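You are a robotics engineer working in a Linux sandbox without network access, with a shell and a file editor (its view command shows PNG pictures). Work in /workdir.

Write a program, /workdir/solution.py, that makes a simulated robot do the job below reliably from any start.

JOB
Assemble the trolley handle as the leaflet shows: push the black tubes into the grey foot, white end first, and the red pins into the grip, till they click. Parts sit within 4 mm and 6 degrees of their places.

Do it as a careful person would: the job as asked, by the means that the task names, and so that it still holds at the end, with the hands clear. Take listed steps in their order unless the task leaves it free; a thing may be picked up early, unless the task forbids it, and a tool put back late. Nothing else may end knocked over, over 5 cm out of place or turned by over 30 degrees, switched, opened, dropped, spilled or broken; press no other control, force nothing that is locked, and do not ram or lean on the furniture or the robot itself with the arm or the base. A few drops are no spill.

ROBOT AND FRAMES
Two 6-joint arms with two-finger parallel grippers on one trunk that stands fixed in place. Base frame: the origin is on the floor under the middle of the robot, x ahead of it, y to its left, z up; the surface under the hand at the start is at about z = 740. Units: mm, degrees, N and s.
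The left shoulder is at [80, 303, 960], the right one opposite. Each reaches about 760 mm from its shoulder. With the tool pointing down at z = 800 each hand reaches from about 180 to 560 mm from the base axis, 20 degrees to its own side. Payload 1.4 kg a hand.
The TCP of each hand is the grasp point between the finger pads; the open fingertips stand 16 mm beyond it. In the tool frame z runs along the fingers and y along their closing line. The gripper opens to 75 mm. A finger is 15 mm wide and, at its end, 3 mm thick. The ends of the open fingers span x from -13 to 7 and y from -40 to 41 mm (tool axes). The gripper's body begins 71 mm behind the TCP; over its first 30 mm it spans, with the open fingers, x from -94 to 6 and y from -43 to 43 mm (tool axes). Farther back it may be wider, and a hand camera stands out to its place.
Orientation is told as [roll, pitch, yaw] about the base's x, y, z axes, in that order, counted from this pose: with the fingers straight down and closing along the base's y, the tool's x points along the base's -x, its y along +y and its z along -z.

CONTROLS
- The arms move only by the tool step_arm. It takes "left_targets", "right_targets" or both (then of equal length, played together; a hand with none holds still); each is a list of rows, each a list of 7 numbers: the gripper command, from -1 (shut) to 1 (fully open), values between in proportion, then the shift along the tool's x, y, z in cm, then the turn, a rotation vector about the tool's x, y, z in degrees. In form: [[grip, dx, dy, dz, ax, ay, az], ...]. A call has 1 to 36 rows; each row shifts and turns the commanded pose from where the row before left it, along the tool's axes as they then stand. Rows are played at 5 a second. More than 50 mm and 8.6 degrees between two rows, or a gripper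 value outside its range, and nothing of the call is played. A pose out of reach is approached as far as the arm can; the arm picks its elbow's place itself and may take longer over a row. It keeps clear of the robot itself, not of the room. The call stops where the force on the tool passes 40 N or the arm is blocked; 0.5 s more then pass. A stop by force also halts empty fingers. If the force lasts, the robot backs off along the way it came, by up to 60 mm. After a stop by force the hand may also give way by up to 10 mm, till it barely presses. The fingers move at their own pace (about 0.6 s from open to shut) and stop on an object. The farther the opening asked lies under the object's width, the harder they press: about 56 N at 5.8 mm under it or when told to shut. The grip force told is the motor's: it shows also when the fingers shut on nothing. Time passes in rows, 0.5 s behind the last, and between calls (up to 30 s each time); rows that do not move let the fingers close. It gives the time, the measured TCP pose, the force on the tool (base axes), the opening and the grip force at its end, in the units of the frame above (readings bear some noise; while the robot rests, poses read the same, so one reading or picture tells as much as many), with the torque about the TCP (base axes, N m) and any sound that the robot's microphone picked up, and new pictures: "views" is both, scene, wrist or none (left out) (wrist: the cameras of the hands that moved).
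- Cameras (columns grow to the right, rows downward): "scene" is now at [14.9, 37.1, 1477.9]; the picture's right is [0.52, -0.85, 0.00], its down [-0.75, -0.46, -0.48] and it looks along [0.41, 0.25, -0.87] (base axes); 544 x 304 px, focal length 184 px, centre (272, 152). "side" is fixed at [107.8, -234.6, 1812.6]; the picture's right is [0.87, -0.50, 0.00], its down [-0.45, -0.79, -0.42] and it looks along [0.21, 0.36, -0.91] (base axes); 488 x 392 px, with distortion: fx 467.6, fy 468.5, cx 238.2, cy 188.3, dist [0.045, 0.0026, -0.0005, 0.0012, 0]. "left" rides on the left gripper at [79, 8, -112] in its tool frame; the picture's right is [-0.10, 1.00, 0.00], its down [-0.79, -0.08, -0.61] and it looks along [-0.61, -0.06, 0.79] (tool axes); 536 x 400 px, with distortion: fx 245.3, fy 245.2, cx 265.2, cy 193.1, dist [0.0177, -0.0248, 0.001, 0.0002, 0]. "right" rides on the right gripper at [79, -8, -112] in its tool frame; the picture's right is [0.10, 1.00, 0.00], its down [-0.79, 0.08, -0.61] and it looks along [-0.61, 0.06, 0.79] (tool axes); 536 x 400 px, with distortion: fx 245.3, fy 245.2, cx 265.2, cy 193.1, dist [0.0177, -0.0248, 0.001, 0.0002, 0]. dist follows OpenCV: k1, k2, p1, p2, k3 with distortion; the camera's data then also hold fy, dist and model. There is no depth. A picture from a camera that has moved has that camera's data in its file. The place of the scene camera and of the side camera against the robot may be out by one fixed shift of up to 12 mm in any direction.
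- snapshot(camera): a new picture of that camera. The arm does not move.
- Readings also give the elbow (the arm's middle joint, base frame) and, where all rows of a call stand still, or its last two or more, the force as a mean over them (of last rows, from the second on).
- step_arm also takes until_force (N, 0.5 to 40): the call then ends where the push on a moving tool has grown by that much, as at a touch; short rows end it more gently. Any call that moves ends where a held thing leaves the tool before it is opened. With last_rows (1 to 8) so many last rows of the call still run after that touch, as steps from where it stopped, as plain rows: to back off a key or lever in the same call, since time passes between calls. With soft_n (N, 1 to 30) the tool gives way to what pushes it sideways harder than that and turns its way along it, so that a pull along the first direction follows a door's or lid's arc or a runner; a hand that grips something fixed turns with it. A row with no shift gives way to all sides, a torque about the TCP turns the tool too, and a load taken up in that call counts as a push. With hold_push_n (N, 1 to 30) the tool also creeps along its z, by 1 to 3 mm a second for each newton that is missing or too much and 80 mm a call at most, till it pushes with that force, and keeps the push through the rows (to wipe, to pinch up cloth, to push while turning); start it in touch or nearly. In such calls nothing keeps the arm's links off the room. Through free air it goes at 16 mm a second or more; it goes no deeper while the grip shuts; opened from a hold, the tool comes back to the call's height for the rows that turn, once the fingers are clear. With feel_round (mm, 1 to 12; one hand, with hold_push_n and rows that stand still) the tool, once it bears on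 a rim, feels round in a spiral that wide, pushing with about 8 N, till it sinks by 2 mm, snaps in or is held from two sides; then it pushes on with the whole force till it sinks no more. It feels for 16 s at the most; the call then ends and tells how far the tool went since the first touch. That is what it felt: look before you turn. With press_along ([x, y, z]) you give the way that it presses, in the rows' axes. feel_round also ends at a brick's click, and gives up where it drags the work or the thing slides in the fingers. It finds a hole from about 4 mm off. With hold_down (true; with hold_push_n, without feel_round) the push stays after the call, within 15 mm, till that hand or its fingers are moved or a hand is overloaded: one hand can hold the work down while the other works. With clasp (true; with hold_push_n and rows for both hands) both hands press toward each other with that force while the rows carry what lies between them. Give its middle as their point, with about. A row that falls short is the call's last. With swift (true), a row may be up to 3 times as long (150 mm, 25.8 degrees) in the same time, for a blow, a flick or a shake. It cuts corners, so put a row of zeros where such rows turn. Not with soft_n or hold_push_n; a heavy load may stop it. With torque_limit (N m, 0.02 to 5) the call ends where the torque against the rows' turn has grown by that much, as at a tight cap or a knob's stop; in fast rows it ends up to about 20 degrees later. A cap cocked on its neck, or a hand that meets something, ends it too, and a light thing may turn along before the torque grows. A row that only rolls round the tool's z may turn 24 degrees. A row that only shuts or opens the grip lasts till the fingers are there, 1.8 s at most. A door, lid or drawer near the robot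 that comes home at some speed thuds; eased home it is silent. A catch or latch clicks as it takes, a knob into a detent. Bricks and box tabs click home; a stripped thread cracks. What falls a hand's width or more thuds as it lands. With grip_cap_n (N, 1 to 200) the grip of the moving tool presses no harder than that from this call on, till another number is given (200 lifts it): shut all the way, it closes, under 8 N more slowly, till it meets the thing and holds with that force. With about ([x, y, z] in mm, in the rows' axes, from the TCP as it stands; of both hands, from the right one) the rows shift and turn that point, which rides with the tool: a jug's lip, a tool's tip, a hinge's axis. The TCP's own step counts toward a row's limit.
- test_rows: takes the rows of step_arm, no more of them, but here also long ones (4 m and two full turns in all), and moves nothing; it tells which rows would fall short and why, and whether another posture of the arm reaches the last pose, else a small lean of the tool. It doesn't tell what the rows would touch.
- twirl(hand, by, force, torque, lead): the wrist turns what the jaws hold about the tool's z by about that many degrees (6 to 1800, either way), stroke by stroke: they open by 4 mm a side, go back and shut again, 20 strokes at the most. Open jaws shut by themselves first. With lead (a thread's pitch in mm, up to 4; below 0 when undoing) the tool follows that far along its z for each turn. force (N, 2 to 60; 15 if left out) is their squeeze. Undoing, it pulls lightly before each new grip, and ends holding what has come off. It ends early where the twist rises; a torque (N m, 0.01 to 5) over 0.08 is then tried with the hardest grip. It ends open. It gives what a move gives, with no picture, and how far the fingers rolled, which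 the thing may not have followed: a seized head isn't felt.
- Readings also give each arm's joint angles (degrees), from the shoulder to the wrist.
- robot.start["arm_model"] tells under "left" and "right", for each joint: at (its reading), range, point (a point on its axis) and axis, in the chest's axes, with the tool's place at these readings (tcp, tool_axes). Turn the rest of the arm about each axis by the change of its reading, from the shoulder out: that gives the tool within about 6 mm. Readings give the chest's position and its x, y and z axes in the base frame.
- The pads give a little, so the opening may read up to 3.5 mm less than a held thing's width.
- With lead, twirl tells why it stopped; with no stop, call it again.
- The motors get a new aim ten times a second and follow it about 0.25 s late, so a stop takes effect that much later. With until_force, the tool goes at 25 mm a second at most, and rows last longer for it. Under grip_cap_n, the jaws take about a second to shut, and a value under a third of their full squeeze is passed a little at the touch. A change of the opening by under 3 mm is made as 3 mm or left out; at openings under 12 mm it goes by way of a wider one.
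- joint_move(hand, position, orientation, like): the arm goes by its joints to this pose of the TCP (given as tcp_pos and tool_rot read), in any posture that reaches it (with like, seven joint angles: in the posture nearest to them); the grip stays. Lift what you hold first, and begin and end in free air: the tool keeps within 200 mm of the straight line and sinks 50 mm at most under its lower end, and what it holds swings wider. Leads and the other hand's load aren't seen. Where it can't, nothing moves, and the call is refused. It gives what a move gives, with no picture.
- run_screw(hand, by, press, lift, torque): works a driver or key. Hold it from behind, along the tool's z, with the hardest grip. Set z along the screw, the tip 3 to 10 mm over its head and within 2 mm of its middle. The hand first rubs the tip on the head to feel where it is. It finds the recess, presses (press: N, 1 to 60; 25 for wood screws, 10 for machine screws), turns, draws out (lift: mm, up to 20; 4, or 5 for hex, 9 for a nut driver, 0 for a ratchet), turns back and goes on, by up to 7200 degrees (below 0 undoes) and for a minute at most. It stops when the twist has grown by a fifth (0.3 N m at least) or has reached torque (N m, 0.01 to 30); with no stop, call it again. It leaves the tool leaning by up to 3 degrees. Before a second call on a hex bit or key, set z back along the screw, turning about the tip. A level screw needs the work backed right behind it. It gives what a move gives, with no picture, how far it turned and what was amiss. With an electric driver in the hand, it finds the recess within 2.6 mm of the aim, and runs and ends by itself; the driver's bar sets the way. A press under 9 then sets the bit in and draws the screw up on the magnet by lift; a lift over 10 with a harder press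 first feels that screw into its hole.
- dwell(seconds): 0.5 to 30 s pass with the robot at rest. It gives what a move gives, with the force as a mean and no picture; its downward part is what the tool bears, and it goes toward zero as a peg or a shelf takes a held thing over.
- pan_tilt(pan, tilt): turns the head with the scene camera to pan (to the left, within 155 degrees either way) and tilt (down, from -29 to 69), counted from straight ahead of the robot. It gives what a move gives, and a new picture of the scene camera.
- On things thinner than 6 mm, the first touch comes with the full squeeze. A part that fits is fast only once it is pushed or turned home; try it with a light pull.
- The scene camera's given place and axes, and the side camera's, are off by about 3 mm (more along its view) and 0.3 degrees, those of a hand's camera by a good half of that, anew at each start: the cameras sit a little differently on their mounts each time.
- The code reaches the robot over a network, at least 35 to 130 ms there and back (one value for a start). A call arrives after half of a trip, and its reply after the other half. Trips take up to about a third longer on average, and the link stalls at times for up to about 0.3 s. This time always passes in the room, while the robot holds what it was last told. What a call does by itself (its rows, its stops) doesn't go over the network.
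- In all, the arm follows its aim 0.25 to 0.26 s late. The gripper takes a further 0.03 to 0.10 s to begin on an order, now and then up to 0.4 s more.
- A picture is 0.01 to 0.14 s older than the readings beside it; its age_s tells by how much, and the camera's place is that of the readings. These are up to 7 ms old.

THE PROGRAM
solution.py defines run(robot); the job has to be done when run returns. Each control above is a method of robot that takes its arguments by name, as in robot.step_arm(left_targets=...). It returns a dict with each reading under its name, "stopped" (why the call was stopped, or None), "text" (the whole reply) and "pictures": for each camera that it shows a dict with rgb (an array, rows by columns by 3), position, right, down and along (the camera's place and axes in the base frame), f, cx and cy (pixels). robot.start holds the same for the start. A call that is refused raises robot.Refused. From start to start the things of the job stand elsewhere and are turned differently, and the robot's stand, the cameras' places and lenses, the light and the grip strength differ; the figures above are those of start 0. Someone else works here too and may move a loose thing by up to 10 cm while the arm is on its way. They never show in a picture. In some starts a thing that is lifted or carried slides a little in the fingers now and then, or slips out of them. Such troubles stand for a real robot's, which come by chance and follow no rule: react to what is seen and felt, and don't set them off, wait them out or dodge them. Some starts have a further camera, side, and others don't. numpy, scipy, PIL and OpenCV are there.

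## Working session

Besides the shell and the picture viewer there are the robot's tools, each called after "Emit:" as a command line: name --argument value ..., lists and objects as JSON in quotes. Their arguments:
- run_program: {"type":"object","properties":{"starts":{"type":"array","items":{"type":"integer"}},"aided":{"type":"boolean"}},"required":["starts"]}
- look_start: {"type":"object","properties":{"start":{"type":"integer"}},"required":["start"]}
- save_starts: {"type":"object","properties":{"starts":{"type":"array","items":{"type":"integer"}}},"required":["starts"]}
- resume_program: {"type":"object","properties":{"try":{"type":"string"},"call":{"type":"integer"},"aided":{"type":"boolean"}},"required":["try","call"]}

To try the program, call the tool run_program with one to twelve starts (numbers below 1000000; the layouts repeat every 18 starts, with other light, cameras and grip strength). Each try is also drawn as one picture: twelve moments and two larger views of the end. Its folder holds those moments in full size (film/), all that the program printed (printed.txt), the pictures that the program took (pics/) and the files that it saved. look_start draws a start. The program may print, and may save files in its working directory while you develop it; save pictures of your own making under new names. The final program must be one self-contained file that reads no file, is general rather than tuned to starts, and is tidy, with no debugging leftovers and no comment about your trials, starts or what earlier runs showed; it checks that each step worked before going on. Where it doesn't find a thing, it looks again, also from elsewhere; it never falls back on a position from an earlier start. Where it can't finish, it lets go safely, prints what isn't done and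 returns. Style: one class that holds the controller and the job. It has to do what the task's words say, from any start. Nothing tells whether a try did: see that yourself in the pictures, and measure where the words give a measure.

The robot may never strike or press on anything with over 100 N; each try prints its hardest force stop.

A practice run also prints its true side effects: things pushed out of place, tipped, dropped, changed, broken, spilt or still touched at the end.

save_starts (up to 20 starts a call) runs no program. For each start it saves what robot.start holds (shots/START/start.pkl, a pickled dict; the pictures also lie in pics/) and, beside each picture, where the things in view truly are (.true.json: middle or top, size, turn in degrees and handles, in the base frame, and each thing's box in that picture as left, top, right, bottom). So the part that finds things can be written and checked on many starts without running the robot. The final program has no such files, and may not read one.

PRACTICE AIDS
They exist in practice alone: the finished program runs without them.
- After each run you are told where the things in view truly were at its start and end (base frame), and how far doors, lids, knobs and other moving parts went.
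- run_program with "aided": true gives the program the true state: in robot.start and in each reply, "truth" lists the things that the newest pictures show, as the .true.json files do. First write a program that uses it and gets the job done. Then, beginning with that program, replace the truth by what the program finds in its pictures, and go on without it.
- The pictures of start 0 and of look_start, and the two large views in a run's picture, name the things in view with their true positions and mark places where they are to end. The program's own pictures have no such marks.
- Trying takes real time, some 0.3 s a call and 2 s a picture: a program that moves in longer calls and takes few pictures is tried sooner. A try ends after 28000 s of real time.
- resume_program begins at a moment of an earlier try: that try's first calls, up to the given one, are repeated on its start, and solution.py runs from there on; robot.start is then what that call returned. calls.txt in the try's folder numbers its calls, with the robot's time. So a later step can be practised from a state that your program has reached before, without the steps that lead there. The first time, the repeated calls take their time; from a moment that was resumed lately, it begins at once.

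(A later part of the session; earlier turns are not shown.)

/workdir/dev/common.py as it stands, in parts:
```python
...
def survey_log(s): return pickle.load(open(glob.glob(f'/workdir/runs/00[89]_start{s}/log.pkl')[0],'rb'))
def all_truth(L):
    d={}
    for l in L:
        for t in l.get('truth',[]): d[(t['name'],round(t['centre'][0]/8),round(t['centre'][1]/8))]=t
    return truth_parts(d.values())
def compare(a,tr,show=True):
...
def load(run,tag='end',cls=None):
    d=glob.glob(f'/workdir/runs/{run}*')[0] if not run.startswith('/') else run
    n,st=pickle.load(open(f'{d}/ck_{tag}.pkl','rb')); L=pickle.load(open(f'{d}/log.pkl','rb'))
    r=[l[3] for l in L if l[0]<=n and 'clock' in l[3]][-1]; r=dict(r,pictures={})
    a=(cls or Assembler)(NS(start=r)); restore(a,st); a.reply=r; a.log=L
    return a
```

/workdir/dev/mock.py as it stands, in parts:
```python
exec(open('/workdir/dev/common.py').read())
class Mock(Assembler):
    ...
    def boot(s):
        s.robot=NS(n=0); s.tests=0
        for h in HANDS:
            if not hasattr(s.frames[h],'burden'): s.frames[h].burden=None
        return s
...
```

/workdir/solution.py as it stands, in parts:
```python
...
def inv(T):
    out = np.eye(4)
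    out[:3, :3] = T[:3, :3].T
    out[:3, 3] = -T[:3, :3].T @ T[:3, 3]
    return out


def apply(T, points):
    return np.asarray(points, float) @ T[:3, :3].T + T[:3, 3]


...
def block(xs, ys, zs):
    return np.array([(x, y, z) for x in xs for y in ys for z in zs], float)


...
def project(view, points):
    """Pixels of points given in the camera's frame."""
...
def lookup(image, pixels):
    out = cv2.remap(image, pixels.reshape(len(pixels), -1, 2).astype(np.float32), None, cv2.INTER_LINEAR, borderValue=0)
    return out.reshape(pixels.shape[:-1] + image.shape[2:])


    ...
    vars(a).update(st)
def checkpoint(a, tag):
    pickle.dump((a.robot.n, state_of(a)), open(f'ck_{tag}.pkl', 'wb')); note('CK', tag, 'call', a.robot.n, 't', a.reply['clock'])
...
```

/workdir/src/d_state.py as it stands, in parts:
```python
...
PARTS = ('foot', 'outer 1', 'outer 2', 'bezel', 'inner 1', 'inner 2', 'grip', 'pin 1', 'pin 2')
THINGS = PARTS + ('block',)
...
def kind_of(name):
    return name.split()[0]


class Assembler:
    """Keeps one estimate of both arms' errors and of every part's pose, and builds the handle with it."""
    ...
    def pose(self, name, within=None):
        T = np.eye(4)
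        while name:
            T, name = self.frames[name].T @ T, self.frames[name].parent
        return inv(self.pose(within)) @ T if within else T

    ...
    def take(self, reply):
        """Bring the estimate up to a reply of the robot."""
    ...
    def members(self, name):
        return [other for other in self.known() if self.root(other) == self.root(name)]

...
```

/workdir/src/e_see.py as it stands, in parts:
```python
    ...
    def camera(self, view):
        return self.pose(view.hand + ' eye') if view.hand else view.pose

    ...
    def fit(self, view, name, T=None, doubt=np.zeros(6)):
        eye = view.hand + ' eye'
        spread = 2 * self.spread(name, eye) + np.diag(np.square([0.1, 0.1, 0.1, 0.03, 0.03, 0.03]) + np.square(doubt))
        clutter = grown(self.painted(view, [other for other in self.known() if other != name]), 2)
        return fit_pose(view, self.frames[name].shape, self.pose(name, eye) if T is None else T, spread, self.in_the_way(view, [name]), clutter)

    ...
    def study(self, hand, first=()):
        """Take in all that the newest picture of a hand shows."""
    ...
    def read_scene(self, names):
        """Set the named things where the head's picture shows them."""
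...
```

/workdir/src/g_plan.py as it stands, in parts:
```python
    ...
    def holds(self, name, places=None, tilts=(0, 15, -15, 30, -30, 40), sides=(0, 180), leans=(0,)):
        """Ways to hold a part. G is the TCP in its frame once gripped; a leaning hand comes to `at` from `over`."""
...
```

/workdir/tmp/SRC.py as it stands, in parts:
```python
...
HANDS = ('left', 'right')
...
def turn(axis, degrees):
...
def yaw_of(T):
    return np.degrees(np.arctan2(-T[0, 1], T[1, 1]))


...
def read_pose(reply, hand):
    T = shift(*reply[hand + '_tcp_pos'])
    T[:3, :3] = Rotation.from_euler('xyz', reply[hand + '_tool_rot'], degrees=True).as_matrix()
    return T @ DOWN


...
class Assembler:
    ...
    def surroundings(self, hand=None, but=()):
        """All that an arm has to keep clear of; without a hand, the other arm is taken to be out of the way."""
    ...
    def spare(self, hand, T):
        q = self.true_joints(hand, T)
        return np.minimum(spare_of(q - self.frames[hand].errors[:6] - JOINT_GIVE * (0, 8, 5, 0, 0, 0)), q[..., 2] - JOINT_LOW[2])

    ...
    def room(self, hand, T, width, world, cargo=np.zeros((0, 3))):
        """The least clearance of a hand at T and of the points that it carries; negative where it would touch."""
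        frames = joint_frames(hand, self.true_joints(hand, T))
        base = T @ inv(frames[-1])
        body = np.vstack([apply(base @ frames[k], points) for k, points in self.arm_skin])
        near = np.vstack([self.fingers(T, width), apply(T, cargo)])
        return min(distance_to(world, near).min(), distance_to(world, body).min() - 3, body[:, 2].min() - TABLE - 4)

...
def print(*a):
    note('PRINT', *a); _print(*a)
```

```bash
cd /workdir && cat > tmp/t2.py <<'E'
exec(open('/workdir/dev/mock.py').read())
for s in (2,3,4):
    a=load(f'023_start{s}','end',Mock).boot()
    print(s,[(n,a.frames[n].parent) for n in PARTS], a.pose('foot')[:3,3], yaw_of(a.pose('foot')))
    T=a.pose('foot')
    for but in (['foot'],a.members('foot'),a.members('foot')+['outer 2']):
      w=a.surroundings('left',but)
      for x in (30,15,0,-15,-30):
        print(len(but),x,[(round(a.spare('left',T@h.at)),round(a.room('left',T@h.at,h.width+14,w)),round(a.room('left',T@h.over,h.width+14,w))) for h in a.holds('foot',[(x,2.85,0,34.3)],(0,12,-12),(0,))])
E
python3 tmp/t2.py
```

```text
2 [('foot', None), ('outer 1', 'foot'), ('outer 2', 'right'), ('bezel', None), ('inner 1', None), ('inner 2', None), ('grip', None), ('pin 1', None), ('pin 2', None)] [466.4 227.5 753.4] 4.475363286699771
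1 30 [(45, -7, 11)]
1 15 [(27, -9, 17), (47, -1, 20), (1, -7, 14)]
1 0 [(30, -4, 25), (50, 8, 30), (7, -7, 19)]
1 -15 [(33, 0, 32), (52, 13, 39), (12, -9, 26)]
1 -30 [(35, 3, 40), (54, 13, 41), (15, -8, 32)]
2 30 [(45, -7, 11)]
2 15 [(27, -9, 17), (47, -1, 20), (1, -7, 14)]
2 0 [(30, -4, 25), (50, 8, 30), (7, -7, 19)]
2 -15 [(33, 0, 32), (52, 13, 39), (12, -9, 26)]
2 -30 [(35, 3, 40), (54, 19, 49), (15, -8, 32)]
3 30 [(45, 52, 74)]
3 15 [(27, 45, 76), (47, 59, 83), (1, 31, 71)]
3 0 [(30, 48, 84), (50, 64, 92), (7, 31, 76)]
3 -15 [(33, 51, 91), (52, 69, 102), (12, 34, 83)]
3 -30 [(35, 57, 100), (54, 73, 111), (15, 45, 88)]
3 [('foot', None), ('outer 1', 'foot'), ('outer 2', 'right'), ('bezel', None), ('inner 1', None), ('inner 2', None), ('grip', None), ('pin 1', None), ('pin 2', None)] [497.  238.6 753.3] -5.341353886096525
1 30 [(48, -9, 12)]
1 15 [(29, -8, 16), (51, -2, 21), (-10, -7, 12)]
1 0 [(32, -5, 24), (54, 7, 29), (7, -8, 18)]
1 -15 [(36, -2, 32), (56, 12, 39), (13, -7, 24)]
1 -30 [(38, 1, 39), (58, 13, 42), (17, -8, 31)]
2 30 [(48, -9, 12)]
2 15 [(29, -8, 16), (51, -2, 21), (-10, -7, 12)]
2 0 [(32, -5, 24), (54, 7, 29), (7, -8, 18)]
2 -15 [(36, -2, 32), (56, 12, 39), (13, -7, 24)]
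2 -30 [(38, 1, 39), (58, 17, 48), (17, -8, 31)]
3 30 [(48, 58, 58)]
3 15 [(29, 52, 56), (51, 62, 73), (-10, 12, 20)]
3 0 [(32, 53, 71), (54, 65, 88), (7, 24, 34)]
3 -15 [(36, 59, 86), (56, 69, 93), (13, 37, 46)]
3 -30 [(38, 66, 93), (58, 73, 99), (17, 51, 54)]
4 [('foot', None), ('outer 1', 'foot'), ('outer 2', 'right'), ('bezel', None), ('inner 1', None), ('inner 2', None), ('grip', None), ('pin 1', None), ('pin 2', None)] [450.8 270.7 753.4] -1.0825765817742736
1 30 [(52, -6, 12)]
1 15 [(35, -9, 18), (55, 0, 21), (13, -8, 14)]
1 0 [(37, -3, 25), (57, 9, 31), (17, -7, 20)]
1 -15 [(40, 1, 33), (59, 14, 40), (20, -9, 27)]
1 -30 [(42, 4, 41), (56, 13, 42), (24, -8, 32)]
2 30 [(52, -6, 12)]
2 15 [(35, -9, 18), (55, 0, 21), (13, -8, 14)]
2 0 [(37, -3, 25), (57, 9, 31), (17, -7, 20)]
2 -15 [(40, 1, 33), (59, 14, 40), (20, -9, 27)]
2 -30 [(42, 4, 41), (56, 19, 50), (24, -8, 32)]
3 30 [(52, 40, 57)]
3 15 [(35, 40, 57), (55, 40, 57), (13, 39, 57)]
3 0 [(37, 40, 57), (57, 40, 57), (17, 38, 57)]
3 -15 [(40, 40, 56), (59, 40, 56), (20, 38, 57)]
3 -30 [(42, 40, 56), (56, 40, 56), (24, 38, 56)]
```

View /workdir/runs/023_start2/film.png

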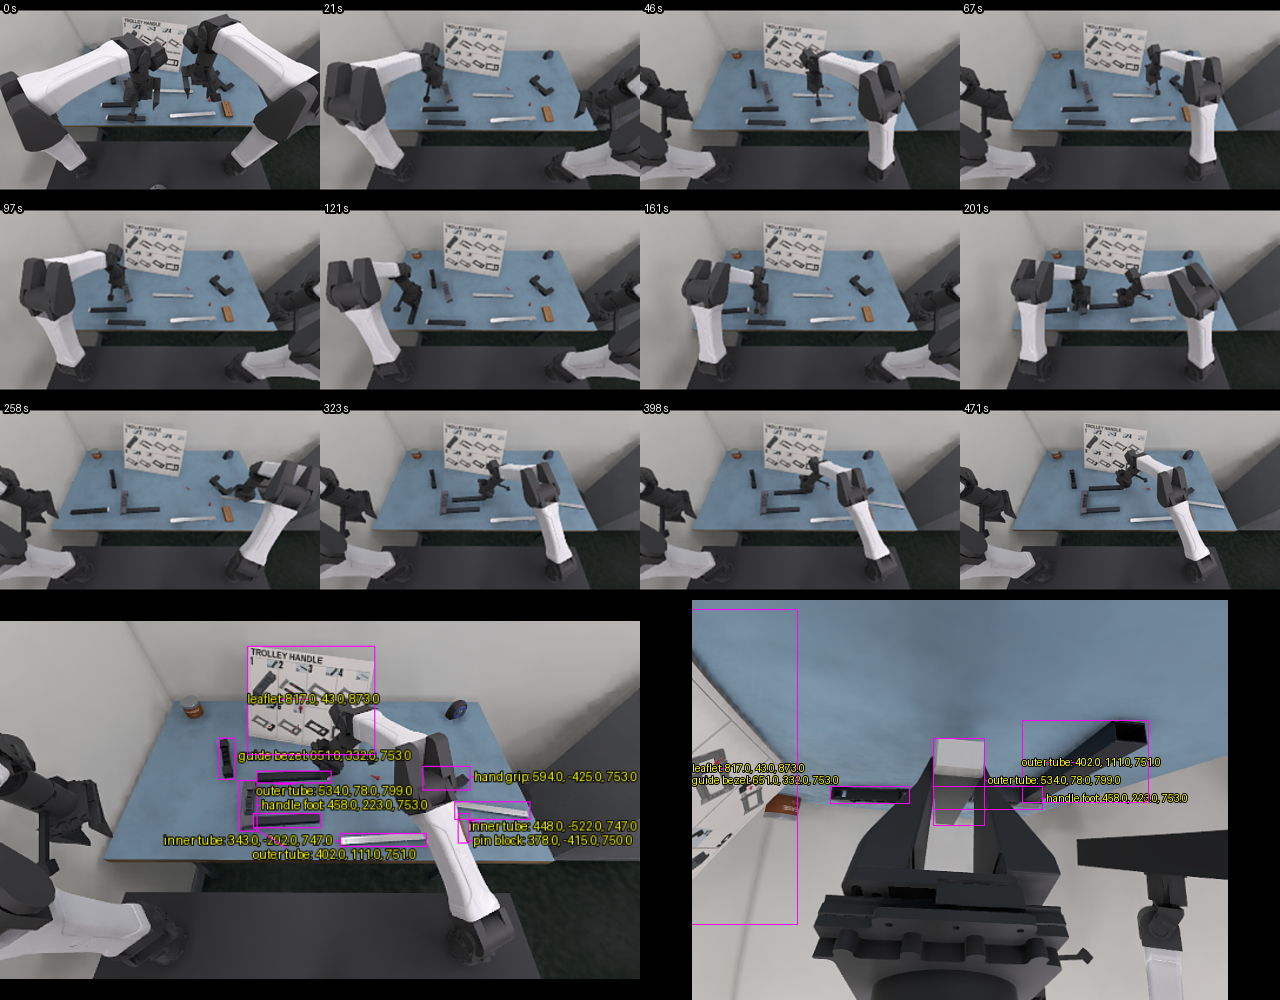

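```bash
cd /workdir && ls runs/023_start2/pics | head -12; cat runs/023_start2/pics/004_left.json 2>/dev/null | head -c 600; head -12 runs/023_start2/calls.txt | cut -c1-200; python3 - <<'E'
import pickle
L=pickle.load(open('/workdir/runs/023_start2/log.pkl','rb'))
for l in L[:14]: print(l[0],l[1],list(l[3].get('pictures',{})), l[3].get('clock'))
print([l[3]['pictures'] for l in L if l[3].get('pictures')][1])
E
du -sh runs; df -h /workdir | tail -1
```

```text
000_left.json
000_left.png
000_right.json
000_right.png
000_scene.json
000_scene.png
000_side.json
000_side.png
006_scene.json
006_scene.png
011_left.json
011_left.png
1 0.6 s test_rows
2 4.6 s step_arm
3 4.7 s test_rows
4 8.0 s step_arm
5 9.1 s pan_tilt
6 15.2 s step_arm
7 15.3 s test_rows
8 18.7 s step_arm
9 19.5 s step_arm
10 20.7 s test_rows
11 23.9 s step_arm
12 24.7 s step_arm
0 start ['scene', 'right', 'left', 'side'] 0.0
1 test_rows [] None
2 step_arm [] 4.6
3 test_rows [] None
4 step_arm [] 8.0
5 pan_tilt ['scene'] 9.1
6 step_arm [] 15.2
7 test_rows [] None
8 step_arm [] 18.7
9 step_arm ['left'] 19.5
10 test_rows [] None
11 step_arm [] 23.9
12 step_arm ['left'] 24.7
13 test_rows [] None
{'scene': {'position': array([  29.2,    0. , 1481.6]), 'right': array([ 2.e-04, -1.e+00,  0.e+00]), 'down': array([-8.488e-01, -1.000e-04, -5.287e-01]), 'along': array([ 5.287e-01,  1.000e-04, -8.488e-01]), 'f': 223.3, 'cx': 272.0, 'cy': 152.0, 'age_s': 0.016}}
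806M	runs
/dev/vda        252G  2.4G   79G   3% /
```

```bash
cd /workdir && cat >> dev/common.py <<'E'
class Done(BaseException): pass
class Replay:
    """plays back the logged replies of a run, with its pictures"""
    Refused=Exception
    def __init__(s,run,stop=10**9):
        from PIL import Image
        s.d=glob.glob(f'/workdir/runs/{run}')[0]; s.L=pickle.load(open(f'{s.d}/log.pkl','rb')); s.i=0; s.stop=stop; s.n=s.L[0][0]; s.files={}
        for cam in ('left','right','scene','side'):
            idx=[i for i,l in enumerate(s.L) if cam in l[3].get('pictures',{})]; fs=sorted(glob.glob(f'{s.d}/pics/*_{cam}.png'),key=lambda f:int(f.split('/')[-1].split('_')[0]))
            for i,f in zip(idx[::-1],fs[::-1]): s.files[i,cam]=f
        s.start=s.get(0)
    def get(s,i):
        r=s.L[i][3]
        return {**r,'pictures':{c:{**p,'rgb':cv2.imread(s.files[i,c])[...,::-1].copy()} for c,p in r.get('pictures',{}).items() if (i,c) in s.files}}
    def __getattr__(s,name):
        def call(**kw):
            s.i+=1
            if s.i>=len(s.L) or s.L[s.i][0]>s.stop: raise Done()
            if s.L[s.i][1]!=name: print('replay diverged at',s.L[s.i][0],name,s.L[s.i][1]); raise Done()
            s.n=s.L[s.i][0]
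            return s.get(s.i)
        return call
def replay(run,stop=10**9,hook=None):
    """run that try's own solution.py on its logged replies; hook(ns) may patch it first. Gives the namespace, with the controller as A"""
    R=Replay(run,stop); ns={}; src=open(f'{R.d}/solution.py').read(); exec(compile(src,f'{R.d}/solution.py','exec'),ns)
    init=ns['Assembler'].__init__
    def keep(a,robot): ns['A']=a; init(a,robot)
    ns['Assembler'].__init__=keep; ns['checkpoint']=lambda *a:None; ns['R']=R
    if hook: hook(ns)
    cwd=os.getcwd(); os.makedirs('/tmp/rp',exist_ok=True); os.chdir('/tmp/rp')
    try: ns['run'](R)
    except Done: pass
    os.chdir(cwd); return ns
E
cat > tmp/t3.py <<'E'
exec(open('/workdir/dev/common.py').read())
def hook(ns):
    A=ns['Assembler']; f=A.check_facing
    def g(a,view,name,fit):
        if name.startswith('outer'):
            T = a.pose(name, view.hand + ' eye') if view.hand else inv(view.pose) @ a.pose(name)
            o=[]
            for end in (1,-1):
                px=project(view, apply(T, block([0], end * np.arange(106, 114.0), [9]))); o.append((px[3].round(),lookup((view.covered == 0).astype(np.float32), px).min(), round(float(lookup(view.light, px).max()),2)))
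        f(a,view,name,fit)
        if name.startswith('outer'): print(ns['R'].n,view.hand,name,a.pose(name)[:2,3],round(yaw_of(a.pose(name))),round(a.frames[name].facing,1),o)
    A.check_facing=g
ns=replay('023_start2',70,hook)
print([t for t in ns['R'].start['truth'] if 'outer' in t['name']])
print({k:v.split('/')[-1] for k,v in ns['R'].files.items() if k[0]<70})
E
python3 tmp/t3.py
```

```text
5 None outer 1 [327.5 200. ] -2 1.0 [(array([182., 188.]), np.float32(1.0), 0.49), (array([245., 190.]), np.float32(1.0), -0.58)]
5 None outer 2 [417.5 252.5] 2 1.0 [(array([173., 167.]), np.float32(1.0), 0.43), (array([233., 165.]), np.float32(1.0), -0.73)]
12 left outer 1 [331.4 199.5] -2 5.0 [(array([350., 192.]), np.float32(1.0), 0.39), (array([155.,  29.]), np.float32(1.0), -0.44)]
12 left outer 2 [419.7 249.8] 2 3.0 [(array([323., 251.]), np.float32(0.0), -0.91), (array([163., 160.]), np.float32(1.0), -0.71)]
46 left outer 2 [412.4 302.4] -179 0.8 [(array([ 190., -372.]), np.float32(0.0), 0.0), (array([268., 223.]), np.float32(1.0), -0.03)]
Trouble: the outer 2 has moved
55 left outer 2 [412.3 309.1] -178 3.8 [(array([183., 132.]), np.float32(1.0), -0.02), (array([390., 107.]), np.float32(1.0), -0.72)]
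[{'name': 'outer tube', 'centre': [320.0, 194.0, 749.0], 'size': [26.0, 18.0, 230.0], 'yaw': -2.0, 'tilt': 90, 'foot_top_z': [740.0, 758.0]}, {'name': 'outer tube', 'centre': [409.0, 244.0, 749.0], 'size': [26.0, 18.0, 230.0], 'yaw': 2.0, 'tilt': 90, 'foot_top_z': [740.0, 758.0]}]
{(68, 'left'): '087_left.png', (64, 'left'): '082_left.png', (60, 'left'): '077_left.png', (58, 'left'): '074_left.png', (55, 'left'): '070_left.png', (52, 'left'): '067_left.png', (46, 'left'): '059_left.png', (44, 'left'): '057_left.png', (18, 'left'): '022_left.png', (15, 'left'): '019_left.png', (12, 'left'): '015_left.png', (9, 'left'): '011_left.png', (0, 'left'): '000_left.png', (39, 'right'): '050_right.png', (36, 'right'): '047_right.png', (33, 'right'): '042_right.png', (30, 'right'): '039_right.png', (27, 'right'): '034_right.png', (24, 'right'): '030_right.png', (0, 'right'): '000_right.png', (5, 'scene'): '006_scene.png', (0, 'scene'): '000_scene.png', (0, 'side'): '000_side.png'}
```

```bash
cd /workdir && cat dev/sheet.py | head -30; python3 - <<'E'
import cv2,numpy as np
ims=[cv2.imread(f'/workdir/runs/023_start2/pics/{n}_left.png') for n in ('057','059','067','070')]
cv2.imwrite('/workdir/tmp/v.png',np.vstack([np.hstack(ims[:2]),np.hstack(ims[2:])]))
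import pickle
L=pickle.load(open('/workdir/runs/023_start2/log.pkl','rb'))
for l in L[40:60]: print(l[0],[(t['centre'],t['yaw']) for t in l[3].get('truth',[]) if 'outer' in t['name']])
E
```

```text
import sys,cv2,numpy as np,glob,os
# usage: sheet.py out cols scale [rot] files...
out=sys.argv[1];cols=int(sys.argv[2]);sc=float(sys.argv[3]);fs=sys.argv[4:]
crop=None
if fs[0].startswith('crop='): crop=[int(v) for v in fs[0][5:].split(',')];fs=fs[1:]
ims=[]
for f in fs:
    i=cv2.imread(f)
    if crop: i=i[crop[1]:crop[3],crop[0]:crop[2]]
    g=float(os.environ.get('G',1))
    if g!=1: i=(255*(i/255.)**g).astype(np.uint8)
    if os.environ.get('ROT'): i=i[::-1,::-1]
    i=cv2.resize(i,None,fx=sc,fy=sc,interpolation=cv2.INTER_CUBIC if sc>1 else cv2.INTER_AREA)
    cv2.putText(i,os.path.basename(f)[:-4] if not os.environ.get('FULL') else f[-40:],(3,14),0,0.5,(0,255,255),1)
    ims.append(i)
H=max(i.shape[0] for i in ims);W=max(i.shape[1] for i in ims)
def pad(i):
    o=np.zeros((H,W,3),np.uint8);o[:i.shape[0],:i.shape[1]]=i;return o
ims=[pad(i) for i in ims]
while len(ims)%cols: ims.append(np.zeros((H,W,3),np.uint8))
cv2.imwrite(out,np.vstack([np.hstack(ims[r:r+cols]) for r in range(0,len(ims),cols)]))
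40 [([320.0, 194.0, 749.0], -2.0), ([409.0, 244.0, 749.0], 2.0)]
41 [([320.0, 194.0, 749.0], -2.0), ([409.0, 244.0, 749.0], 2.0)]
42 [([320.0, 194.0, 749.0], -2.0), ([409.0, 244.0, 749.0], 2.0)]
43 [([320.0, 194.0, 749.0], -2.0), ([409.0, 244.0, 749.0], 2.0)]
44 [([320.0, 194.0, 749.0], -2.0), ([409.0, 244.0, 749.0], 2.0)]
45 [([320.0, 194.0, 749.0], -2.0), ([404.0, 317.0, 749.0], 2.0)]
46 [([320.0, 194.0, 749.0], -2.0), ([404.0, 317.0, 749.0], 2.0)]
47 [([320.0, 194.0, 749.0], -2.0), ([404.0, 317.0, 749.0], 2.0)]
48 [([320.0, 194.0, 749.0], -2.0), ([404.0, 317.0, 749.0], 2.0)]
49 [([320.0, 194.0, 749.0], -2.0), ([404.0, 317.0, 749.0], 2.0)]
50 [([320.0, 194.0, 749.0], -2.0), ([404.0, 317.0, 749.0], 2.0)]
51 [([320.0, 194.0, 749.0], -2.0), ([404.0, 317.0, 749.0], 2.0)]
52 [([320.0, 194.0, 749.0], -2.0), ([404.0, 317.0, 749.0], 2.0)]
53 [([320.0, 194.0, 749.0], -2.0), ([404.0, 317.0, 749.0], 2.0)]
54 [([320.0, 194.0, 749.0], -2.0), ([404.0, 317.0, 749.0], 2.0)]
55 [([320.0, 194.0, 749.0], -2.0), ([404.0, 317.0, 749.0], 2.0)]
56 [([320.0, 194.0, 749.0], -2.0), ([404.0, 317.0, 749.0], 2.0)]
57 [([320.0, 194.0, 749.0], -2.0), ([404.0, 317.0, 749.0], 2.0)]
58 [([320.0, 194.0, 749.0], -2.0), ([404.0, 317.0, 749.0], 2.0)]
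59 [([320.0, 194.0, 749.0], -2.0), ([404.0, 317.0, 749.0], 2.0)]
```

View /workdir/tmp/v.png

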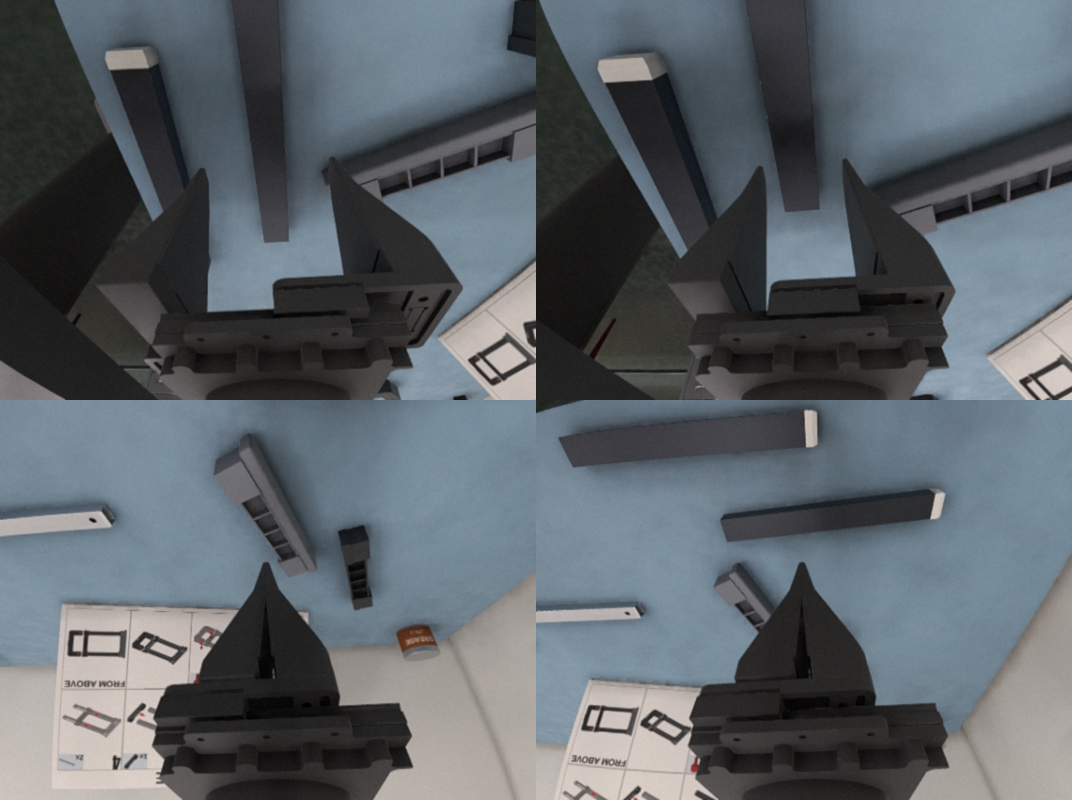

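```bash
cd /workdir && ls -t tmp/*.py | head -20; ls runs | tr '\n' ' '; python3 - <<'E'
import pickle,glob
L=pickle.load(open(glob.glob('/workdir/runs/00[89]_start14/log.pkl')[0],'rb'))
print(type(L),len(L),type(L[0]),[list(l.get('pictures',{})) for l in L][:30], list(L[3]['pictures'].values())[0].keys() if L[3]['pictures'] else '')
E
grep -l survey_log tmp/*.py
```

```text
tmp/SRC.py
tmp/t3.py
tmp/t2.py
tmp/main.py
tmp/t1.py
tmp/ed.py
tmp/t.py
tmp/maps.py
tmp/t5.py
tmp/t4.py
tmp/lay.py
002_start1 003_start17 004_start0 005_start0 006_start0 006_start13 006_start15 007_start0 008_start0 008_start1 008_start2 008_start3 008_start4 008_start5 008_start6 008_start7 008_start8 009_start10 009_start11 009_start12 009_start13 009_start14 009_start15 009_start16 009_start17 009_start9 010_start0 010_start13 011_start0 011_start13 012_start0 013_start0 014_start0 015_start0 016_start0 017_start1 017_start2 018_start0 019_start0 020_start0 020_start1 020_start2 020_start4 021_start0 021_start2 021_start3 021_start5 022_start2 023_start2 023_start3 023_start4 023_start5 <class 'list'> 14 <class 'dict'> [['scene', 'right', 'left', 'side'], [], [], ['scene'], ['left'], ['left'], ['left'], ['left'], [], ['right'], ['right'], ['right'], ['right'], []] dict_keys(['position', 'right', 'down', 'along', 'f', 'cx', 'cy', 'age_s', 'rgb'])
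tmp/maps.py
tmp/t4.py
tmp/t5.py
```

```bash
cd /workdir && cat tmp/t4.py; echo ------; cat tmp/t5.py
```

```text
exec(open('/workdir/dev/common.py').read())
from scipy.optimize import least_squares
# fit a frustum to the mean look of the open fingers
def solid(p,s):
    zt,xn,xf0,xf1,t0,t1,dy,xn1=p
    return np.vstack([block((xn,xf0),(s*(37.5+dy),s*(37.5+dy+t0)),[zt]),block((xn1,xf1),(s*(37.5+dy),s*(37.5+dy+t1)),[-9])])
def shape(p):
    sh=make_shape([solid(p,-1),solid(p,1)],pitch=1.0); k=sh.point[:,2]>-7
    for a in ('point','along','faces','length','drawn','smooth','hollow'): setattr(sh,a,getattr(sh,a)[k])
    return sh
V=[]
for s in range(18):
    L=survey_log(s)
    for h in HANDS:
        best=None
        for l in L:
            if l['tag']=='view' and h in l['pictures']:
                v=make_view(l['pictures'][h]); v.T=inv(v.pose)@read_pose(l,h); read_colours(v,np.ones(v.rgb.shape[:2],bool)&(np.arange(400)<200)[:,None])
                u=project(v,apply(v.T,block([0],(-55,-25,25,55),(-5,10,24)))); q=lookup(v.mat,u).mean()
                if best is None or q>best[0]: best=(q,v,l[h+'_gripper_width'])
        if best[0]>0.7: V.append(best[1]); V[-1].h=h
print(len(V))
p=np.array([16,5.5,-5,-24,3,9,0,5.5]); S=np.diag(np.square([1.5,1.5,1.5,.25,.25,.25]))
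for it in range(5):
    sh=shape(p); rows=[]; tw=[]; ag=[]
    for v in V:
        A=adjoint(inv(v.T)); f=fit_pose(v,sh,v.T,A@S@A.T*(2 if it else 4),[],np.zeros((400,536),np.uint8)); v.t=f.twist; tw.append(f.twist); ag.append(f.agreement)
        T=v.T@from_twist(f.twist); e=visible_edges(v,sh,T); off,w=match_edges(v,sh,e,2.5,np.zeros(len(e.point),bool)); k=e.border&(w>0)
        tgt=e.pixel+e.normal*off[:,None]
        # express each point in the frustum's own coordinates
        P=e.point[k]; s=np.sign(P[:,1]); a=(p[0]-P[:,2])/(p[0]+9); xn=p[1]+(p[7]-p[1])*a; xf=p[2]+(p[3]-p[2])*a; t=p[4]+(p[5]-p[4])*a
        rows.append((v,s,a,(P[:,0]-xn)/(xf-xn),(abs(P[:,1])-37.5-p[6])/t,tgt[k],e.normal[k],np.sqrt(w[k])))
    def res(x):
        q=x[:8]; o=[(q-[16,5.5,-5,-24,3,9,0,5.5])/[.3,1,2,3,1,2,.5,1]]
        for i,(v,s,a,b,c,tgt,n,w) in enumerate(rows):
            xn=q[1]+(q[7]-q[1])*a; xf=q[2]+(q[3]-q[2])*a; t=q[4]+(q[5]-q[4])*a
            P=np.c_[xn+b*(xf-xn),s*(37.5+q[6]+c*t),q[0]-a*(q[0]+9)]; m=x[8+6*i:14+6*i]
            o+=[((project(v,apply(from_twist(m)@v.T,P))-tgt)*n).sum(1)*w,m/np.sqrt(np.diag(S))]
        return np.concatenate(o)
    r=least_squares(res,np.r_[p,np.zeros(6*len(V))],loss='soft_l1',f_scale=.5,max_nfev=6); p=r.x[:8]; M=r.x[8:].reshape(-1,6)
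    print(np.round(p,2).tolist(),'mean',M.mean(0).round(2).tolist(),'std',M.std(0).round(2).tolist(),'agree',np.round([min(ag),np.mean(ag)],2).tolist())
ims=[]
for v in V[:3]:
    im=cv2.resize(v.rgb[...,::-1].astype(np.uint8),None,fx=6,fy=6,interpolation=cv2.INTER_CUBIC); e=visible_edges(v,sh,v.T@from_twist(v.t))
    for u,b in zip(e.pixel,e.border): cv2.circle(im,tuple((((u+0.5)*6-0.5)*8).astype(int)),8,(0,255,255) if b else (0,160,0),-1,cv2.LINE_AA,3)
    ims.append(im[6*140:6*205,6*165:6*370])
cv2.imwrite('/workdir/tmp/a.png',np.vstack(ims))
------
exec(open('/workdir/dev/common.py').read())
np.set_printoptions(precision=2,suppress=True,linewidth=200)
def data(L,h):
    o=[];prev=None
    for l in L:
        if 'cmd' not in l: continue
        qc=inverse(h,l['cmd'][h])[0]; q=inverse(h,read_pose(l,h))[0]
        if prev is not None and l.get('hand')==h and not l['stopped'] and 'reach' not in l['text']: o.append((qc-prev,qc-q,q,np.r_[l[h+'_ft_force'],l[h+'_torque']]))
        prev=qc
    return o
for s in (0,13,15):
    L=pickle.load(open(f'runs/006_start{s}/log.pkl','rb'))
    for h in HANDS:
        D=data(L,h); d=np.array([x[0] for x in D]); e=np.array([x[1] for x in D])
        P=[e[d[:,j]>3,j] for j in range(6)]; M=[e[d[:,j]<-3,j] for j in range(6)]
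        print(s,h,'fric',np.array([(np.median(p)-np.median(m))/2 for p,m in zip(P,M)]),'bias',np.array([(np.median(p)+np.median(m))/2 for p,m in zip(P,M)]),'sd',np.array([np.r_[p-np.median(p),m-np.median(m)].std() for p,m in zip(P,M)]))
A=[]
for s in range(18):
    L=survey_log(s)
    for h in HANDS:
        D=data(L,h); d=np.array([x[0] for x in D]); e=np.array([x[1] for x in D])
        A.append([np.median((e[:,j]*np.sign(d[:,j]))[abs(d[:,j])>3]) if (abs(d[:,j])>3).any() else np.nan for j in range(6)])
A=np.array(A); print(np.nanmean(A,0),np.nanstd(A,0),np.nanmin(A,0),np.nanmax(A,0)); print(A[:6])
L=pickle.load(open(f'runs/006_start0/log.pkl','rb'))
for x in data(L,'left')[:12]:
    J=jacobian('left',joint_frames('left',x[2])); print(x[1],x[1]*JOINT_SPRING,J.T@np.r_[x[3][:3]/1000,x[3][3:]])
```

```bash
cd /workdir && cat > tmp/t4.py <<'E'
exec(open('/workdir/dev/common.py').read())
def ends(view,T):
    o=[]
    for end in (1,-1):
        px=project(view,apply(T,block([0],end*np.arange(84,136.0),[8.5])))
        shown=lookup((view.covered==0).astype(np.float32),px)>0.9
        light,warm=lookup(view.light,px),lookup(view.warmth,px)
        dark=shown&(light<-0.3)
        k=np.flatnonzero(dark[:40]); 
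        if len(k)<4: o.append(None); continue
        k=k[-1]; w=slice(k+1,k+13)
        o.append((round(float(np.minimum(light[w]+0.0,warm[w]-0.4).max()),2),round(float(light[w].max()),2),int(k+84),bool(shown[w].all())))
    return o
W={True:[],False:[]}; B=[]
for s in range(int(sys.argv[1]),18,2):
    L=survey_log(s); tr=all_truth(L)
    a=Assembler(NS(start=L[0])); f0=Assembler.check_facing
    def cf(view,name,fit):
        T=a.pose(name); TT=min([t for k,t in tr if k==kind_of(name)],key=lambda t:np.linalg.norm(t[:2,3]-T[:2,3])) if kind_of(name) in('outer','foot','bezel') else None
        if TT is not None:
            sg=1 if T[:3,1]@TT[:3,1]>0 else -1
            if kind_of(name)=='outer':
                for e,v in zip((1,-1),ends(view,inv(a.camera(view))@T)):
                    if v: W[e*sg>0].append((s,view.hand or 'scene')+v)
            elif fit:
                r=a.fit(view,name,a.pose(name,view.hand+' eye')@turn('z',180),[1,2,0,0,0,.5])
                if r: B.append((s,name,round(sg*(fit.support-r.support)*fit.length/30,1),round(fit.length),round(np.linalg.norm(a.pose(name,view.hand+' eye')[:3,3]))))
        fa=a.frames[name].facing; f0(a,view,name,fit); a.frames[name].facing=min(a.frames[name].facing,2.9)
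    a.check_facing=cf
    for l in L[1:]:
        if 'clock' not in l: continue
        for h in HANDS: a.command[h]=l['cmd'][h][0] if 'cmd' in l and l['cmd'][h].ndim==3 else l['cmd'][h] if 'cmd' in l else read_pose(l,h)
        a.take(l)
        if 'scene' in l['pictures']: a.read_scene(THINGS)
        for h in HANDS:
            if h in l['pictures']: a.study(h)
    print(s,compare(a,tr))
for k in W:
    for c in (True,False):
        v=[w for w in W[k] if (w[1]=='scene')==c and w[5]]; v.sort(key=lambda w:w[2]*(1 if k else -1))
        print('white' if k else 'black','scene' if c else 'hand',len(v),np.median([w[2] for w in v]),v[:7])
print([b for b in B if b[1]=='bezel']); print([b[2] for b in B if b[1]=='foot'])
E
(python3 tmp/t4.py 0 > tmp/o0.txt 2>&1 & python3 tmp/t4.py 1 > tmp/o1.txt 2>&1; wait); cat tmp/o0.txt tmp/o1.txt | sed 's/np.float64//g' | cut -c1-900
```

```text
0 gauge [ 0. -6.] 0.0 | fo 0.5/0 ou 0.4/0 ou 0.3/0 be 0.5/1 in 0.4/0 in 0.5/-0 gr 0.5/0 pi 0.2/-0 pi 1.9/-1 bl 0.8/-0 missing 
2 gauge [-8. -3.] 0.1 | fo 0.2/-0 ou 1.1/0 ou 0.8/-1 be 0.2/0 in 0.6/-0 in 0.7/0 gr 0.9/-0 pi 1.3/1 pi 0.8/-2 bl 0.8/-0 missing 
4 gauge [-9. -2.] -0.1 | fo 0.5/0 ou 0.2/0 ou 0.7/1 be 0.5/-0 in 0.4/-0 in 0.1/-0 gr 0.2/0 pi 1.1/-1 pi 2.2/-2 bl 0.1/0 missing 
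6 gauge [1. 6.] 0.1 | fo 0.6/-0 ou 0.6/0 ou 0.3/1 be 0.5/-0 in 0.2/0 in 0.2/-0 gr 0.5/0 pi 0.7/-0 pi 0.6/1 bl 0.4/-0 missing 
8 gauge [-2.  1.] 0.4 | fo 0.8/-0 ou 0.8/0 ou 0.6/0 be 0.6/0 in 0.5/0 in 0.2/-0 gr 1.1/-0 pi 1.1/0 pi 1.2/-3 bl 0.8/0 missing 
10 gauge [-1. -5.] 0.0 | fo 0.6/0 ou 0.2/-0 be 0.4/-0 in 0.3/0 gr 0.3/-0 pi 0.4/-1 pi 0.4/1 bl 0.8/-0 missing ['outer 2', 'inner 2']
12 gauge [-9.  3.] -0.3 | fo 0.3/-0 ou 0.3/1 ou 1.0/0 be 0.2/0 in 0.7/0 in 0.9/-0 gr 0.7/-0 pi 2.1/-1 pi 1.5/4 bl 0.8/-0 missing 
14 gauge [-1.  1.] 0.0 | fo 0.6/0 ou 0.5/-0 ou 0.2/0 be 0.5/-180 in 0.4/-0 in 0.1/-0 gr 0.6/-1 pi 0.5/0 pi 1.1/-4 bl 0.2/0 missing 
16 gauge [-7. -3.] -0.2 | fo 0.4/0 ou 0.5/0 ou 0.4/-1 be 0.5/0 in 0.1/0 in 1.2/0 gr 0.5/-0 pi 0.1/-2 pi 0.3/5 bl 0.8/0 missing 
white scene 17 0.45 [(8, 'scene', 0.4, 0.4, 102, True), (4, 'scene', 0.42, 0.42, 105, True), (8, 'scene', 0.42, 0.42, 102, True), (14, 'scene', 0.42, 0.42, 101, True), (0, 'scene', 0.43, 0.43, 107, True), (12, 'scene', 0.43, 0.43, 104, True), (6, 'scene', 0.44, 0.46, 103, True)]
white hand 42 0.435 [(2, 'left', -0.39, -0.04, 118, True), (6, 'left', -0.36, -0.08, 122, True), (2, 'left', -0.33, -0.02, 120, True), (6, 'left', -0.32, -0.21, 123, True), (6, 'left', -0.32, -0.02, 122, True), (4, 'left', -0.31, -0.11, 121, True), (6, 'left', -0.31, -0.05, 121, True)]
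black scene 17 -0.27 [(0, 'scene', -0.2, -0.05, 117, True), (16, 'scene', -0.22, -0.02, 118, True), (10, 'scene', -0.24, -0.01, 121, True), (2, 'scene', -0.25, -0.09, 117, True), (12, 'scene', -0.25, -0.09, 118, True), (6, 'scene', -0.26, -0.01, 116, True), (8, 'scene', -0.26, -0.09, 117, True)]
black hand 45 -0.27 [(8, 'left', -0.13, -0.13, 115, True), (16, 'left', -0.19, 0.05, 115, True), (8, 'left', -0.2, 0.01, 115, True), (6, 'left', -0.21, 0.01, 115, True), (0, 'left', -0.22, 0.06, 115, True), (14, 'left', -0.22, 0.04, 114, True), (8, 'left', -0.23, -0.0, 115, True)]
[(0, 'bezel', (6.6), 1071, 392), (0, 'bezel', (18.2), 1445, 258), (2, 'bezel', (8.9), 1150, 413), (2, 'bezel', (3.0), 431, 411), (4, 'bezel', (3.7), 457, 398), (4, 'bezel', (18.7), 1636, 288), (4, 'bezel', (10.1), 1360, 269), (6, 'bezel', (3.2), 482, 480), (6, 'bezel', (5.3), 1143, 369), (6, 'bezel', (3.6), 774, 354), (8, 'bezel', (2.2), 305, 495), (8, 'bezel', (8.9), 1127, 377), (8, 'bezel', (4.3), 788, 368), (10, 'bezel', (8.9), 1093, 405), (10, 'bezel', (20.2), 1551, 275), (12, 'bezel', (8.9), 406, 365), (12, 'bezel', (2.6), 510, 355), (14, 'bezel', (0.1), 266, 399), (14, 'bezel', (-1.5), 290, 388), (16, 'bezel', (3.2), 437, 380), (16, 'bezel', (14.4), 1362, 275), (16, 'bezel', (10.0), 1265, 252)]
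[(7.7), (7.1), (2.1), (9.1), (4.6), (3.3), (5.9), (6.2), (2.4), (1.4), (3.3), (2.8), (5.5), (2.5), (7.9), (2.9), (5.5), (6.5), (7.8), (6.0), (9.7), (2.9), (9.1), (7.6), (10.9), (2.0), (8.7), (3.0), (11.8), (-0.4), (6.4), (6.0), (2.8), (6.4), (5.7)]
1 gauge [-3.  4.] 0.2 | fo 1.0/-0 ou 0.5/-1 ou 0.5/-0 be 0.2/-0 in 1.0/-0 in 0.4/-1 gr 0.8/-0 pi 1.9/1 pi 1.2/-1 bl 1.2/-0 missing 
3 gauge [-3.  1.] -0.1 | fo 0.1/0 ou 0.7/0 ou 0.9/-0 be 0.9/0 in 1.1/-0 in 0.6/-0 gr 0.8/-1 pi 0.6/3 pi 0.4/-3 bl 1.3/-0 missing 
5 gauge [-7.  5.] 0.1 | fo 0.1/-0 ou 0.2/-0 ou 0.5/-0 be 0.4/0 in 0.6/-0 in 0.3/-0 gr 0.5/-0 pi 0.4/-0 pi 0.7/4 bl 0.2/-0 missing 
7 gauge [-4.  7.] -0.1 | fo 0.2/0 ou 0.4/-0 be 0.2/0 in 0.5/0 gr 0.4/0 pi 0.8/0 pi 0.5/2 bl 0.3/-0 missing ['outer 2', 'inner 2']
9 gauge [-4.  0.] -0.4 | fo 0.3/0 ou 0.5/-0 ou 0.6/-0 be 0.3/-0 in 0.4/0 in 0.4/0 gr 0.8/0 pi 1.3/-2 pi 1.8/4 bl 0.8/-0 missing 
11 gauge [0. 0.] -0.1 | fo 0.2/-0 ou 0.1/0 ou 0.6/-0 be 0.6/0 in 0.7/-0 in 0.7/0 gr 0.4/0 pi 1.0/-1 pi 0.8/1 bl 0.7/-0 missing 
13 gauge [-7. -7.] 0.3 | fo 0.5/0 ou 0.5/0 ou 0.1/-0 be 0.3/-0 in 1.0/0 in 0.5/0 gr 0.6/0 pi 1.8/-0 pi 0.1/1 bl 0.7/-0 missing 
15 gauge [-13.  -2.] -0.1 | fo 0.9/0 ou 1.2/-0 ou 1.2/0 be 0.4/0 in 0.8/0 in 1.3/0 gr 0.6/-0 pi 1.6/0 pi 1.2/-1 bl 2.4/0 missing 
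17 gauge [-2.  3.] 0.2 | fo 0.9/-1 ou 0.9/-0 ou 0.2/-0 be? 3.9/0 in 0.7/0 in 0.3/-0 gr 1.5/-0 pi 0.3/1 pi 1.5/1 missing ['block']
white scene 17 0.5 [(3, 'scene', 0.31, 0.44, 103, True), (17, 'scene', 0.35, 0.35, 103, True), (17, 'scene', 0.38, 0.38, 99, True), (3, 'scene', 0.4, 0.4, 105, True), (7, 'scene', 0.42, 0.42, 103, True), (9, 'scene', 0.44, 0.44, 103, True), (11, 'scene', 0.44, 0.44, 103, True)]
white hand 35 0.48 [(9, 'left', -0.32, -0.0, 119, True), (9, 'left', -0.31, -0.04, 117, True), (11, 'left', -0.3, 0.04, 123, True), (3, 'left', -0.29, -0.05, 123, True), (3, 'left', -0.25, 0.04, 123, True), (5, 'left', -0.25, -0.03, 120, True), (11, 'left', -0.25, -0.08, 123, True)]
black scene 17 -0.31 [(3, 'scene', -0.21, -0.13, 116, True), (3, 'scene', -0.22, -0.02, 115, True), (13, 'scene', -0.24, -0.01, 120, True), (11, 'scene', -0.26, -0.04, 115, True), (1, 'scene', -0.28, -0.06, 120, True), (9, 'scene', -0.28, -0.13, 119, True), (15, 'scene', -0.29, 0.01, 121, True)]
black hand 46 -0.27 [(3, 'left', -0.21, 0.03, 115, True), (13, 'left', -0.21, -0.01, 115, True), (15, 'left', -0.21, 0.01, 115, True), (5, 'left', -0.22, 0.0, 110, True), (7, 'left', -0.22, 0.0, 109, True), (9, 'left', -0.23, 0.03, 115, True), (13, 'left', -0.23, 0.02, 115, True)]
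[(1, 'bezel', (5.1), 766, 443), (1, 'bezel', (10.3), 1102, 306), (3, 'bezel', (12.6), 1347, 309), (3, 'bezel', (6.4), 1003, 296), (5, 'bezel', (6.8), 929, 397), (5, 'bezel', (21.6), 1644, 272), (7, 'bezel', (6.0), 794, 409), (7, 'bezel', (14.9), 1455, 278), (9, 'bezel', (1.8), 249, 414), (9, 'bezel', (17.5), 1103, 294), (9, 'bezel', (8.5), 1046, 279), (11, 'bezel', (14.5), 1402, 309), (11, 'bezel', (10.5), 1125, 289), (13, 'bezel', (2.9), 704, 474), (13, 'bezel', (6.8), 765, 337), (15, 'bezel', (6.6), 817, 431), (15, 'bezel', (13.1), 1385, 293)]
[(3.0), (10.5), (9.3), (4.9), (3.4), (5.0), (3.9), (4.3), (6.6), (4.9), (7.2), (4.0), (14.2), (13.1), (2.3), (3.2), (0.9), (6.8), (7.1), (4.1), (9.0), (5.5), (6.2), (3.5), (7.1), (4.6), (17.0), (1.1), (11.1), (4.5)]
```

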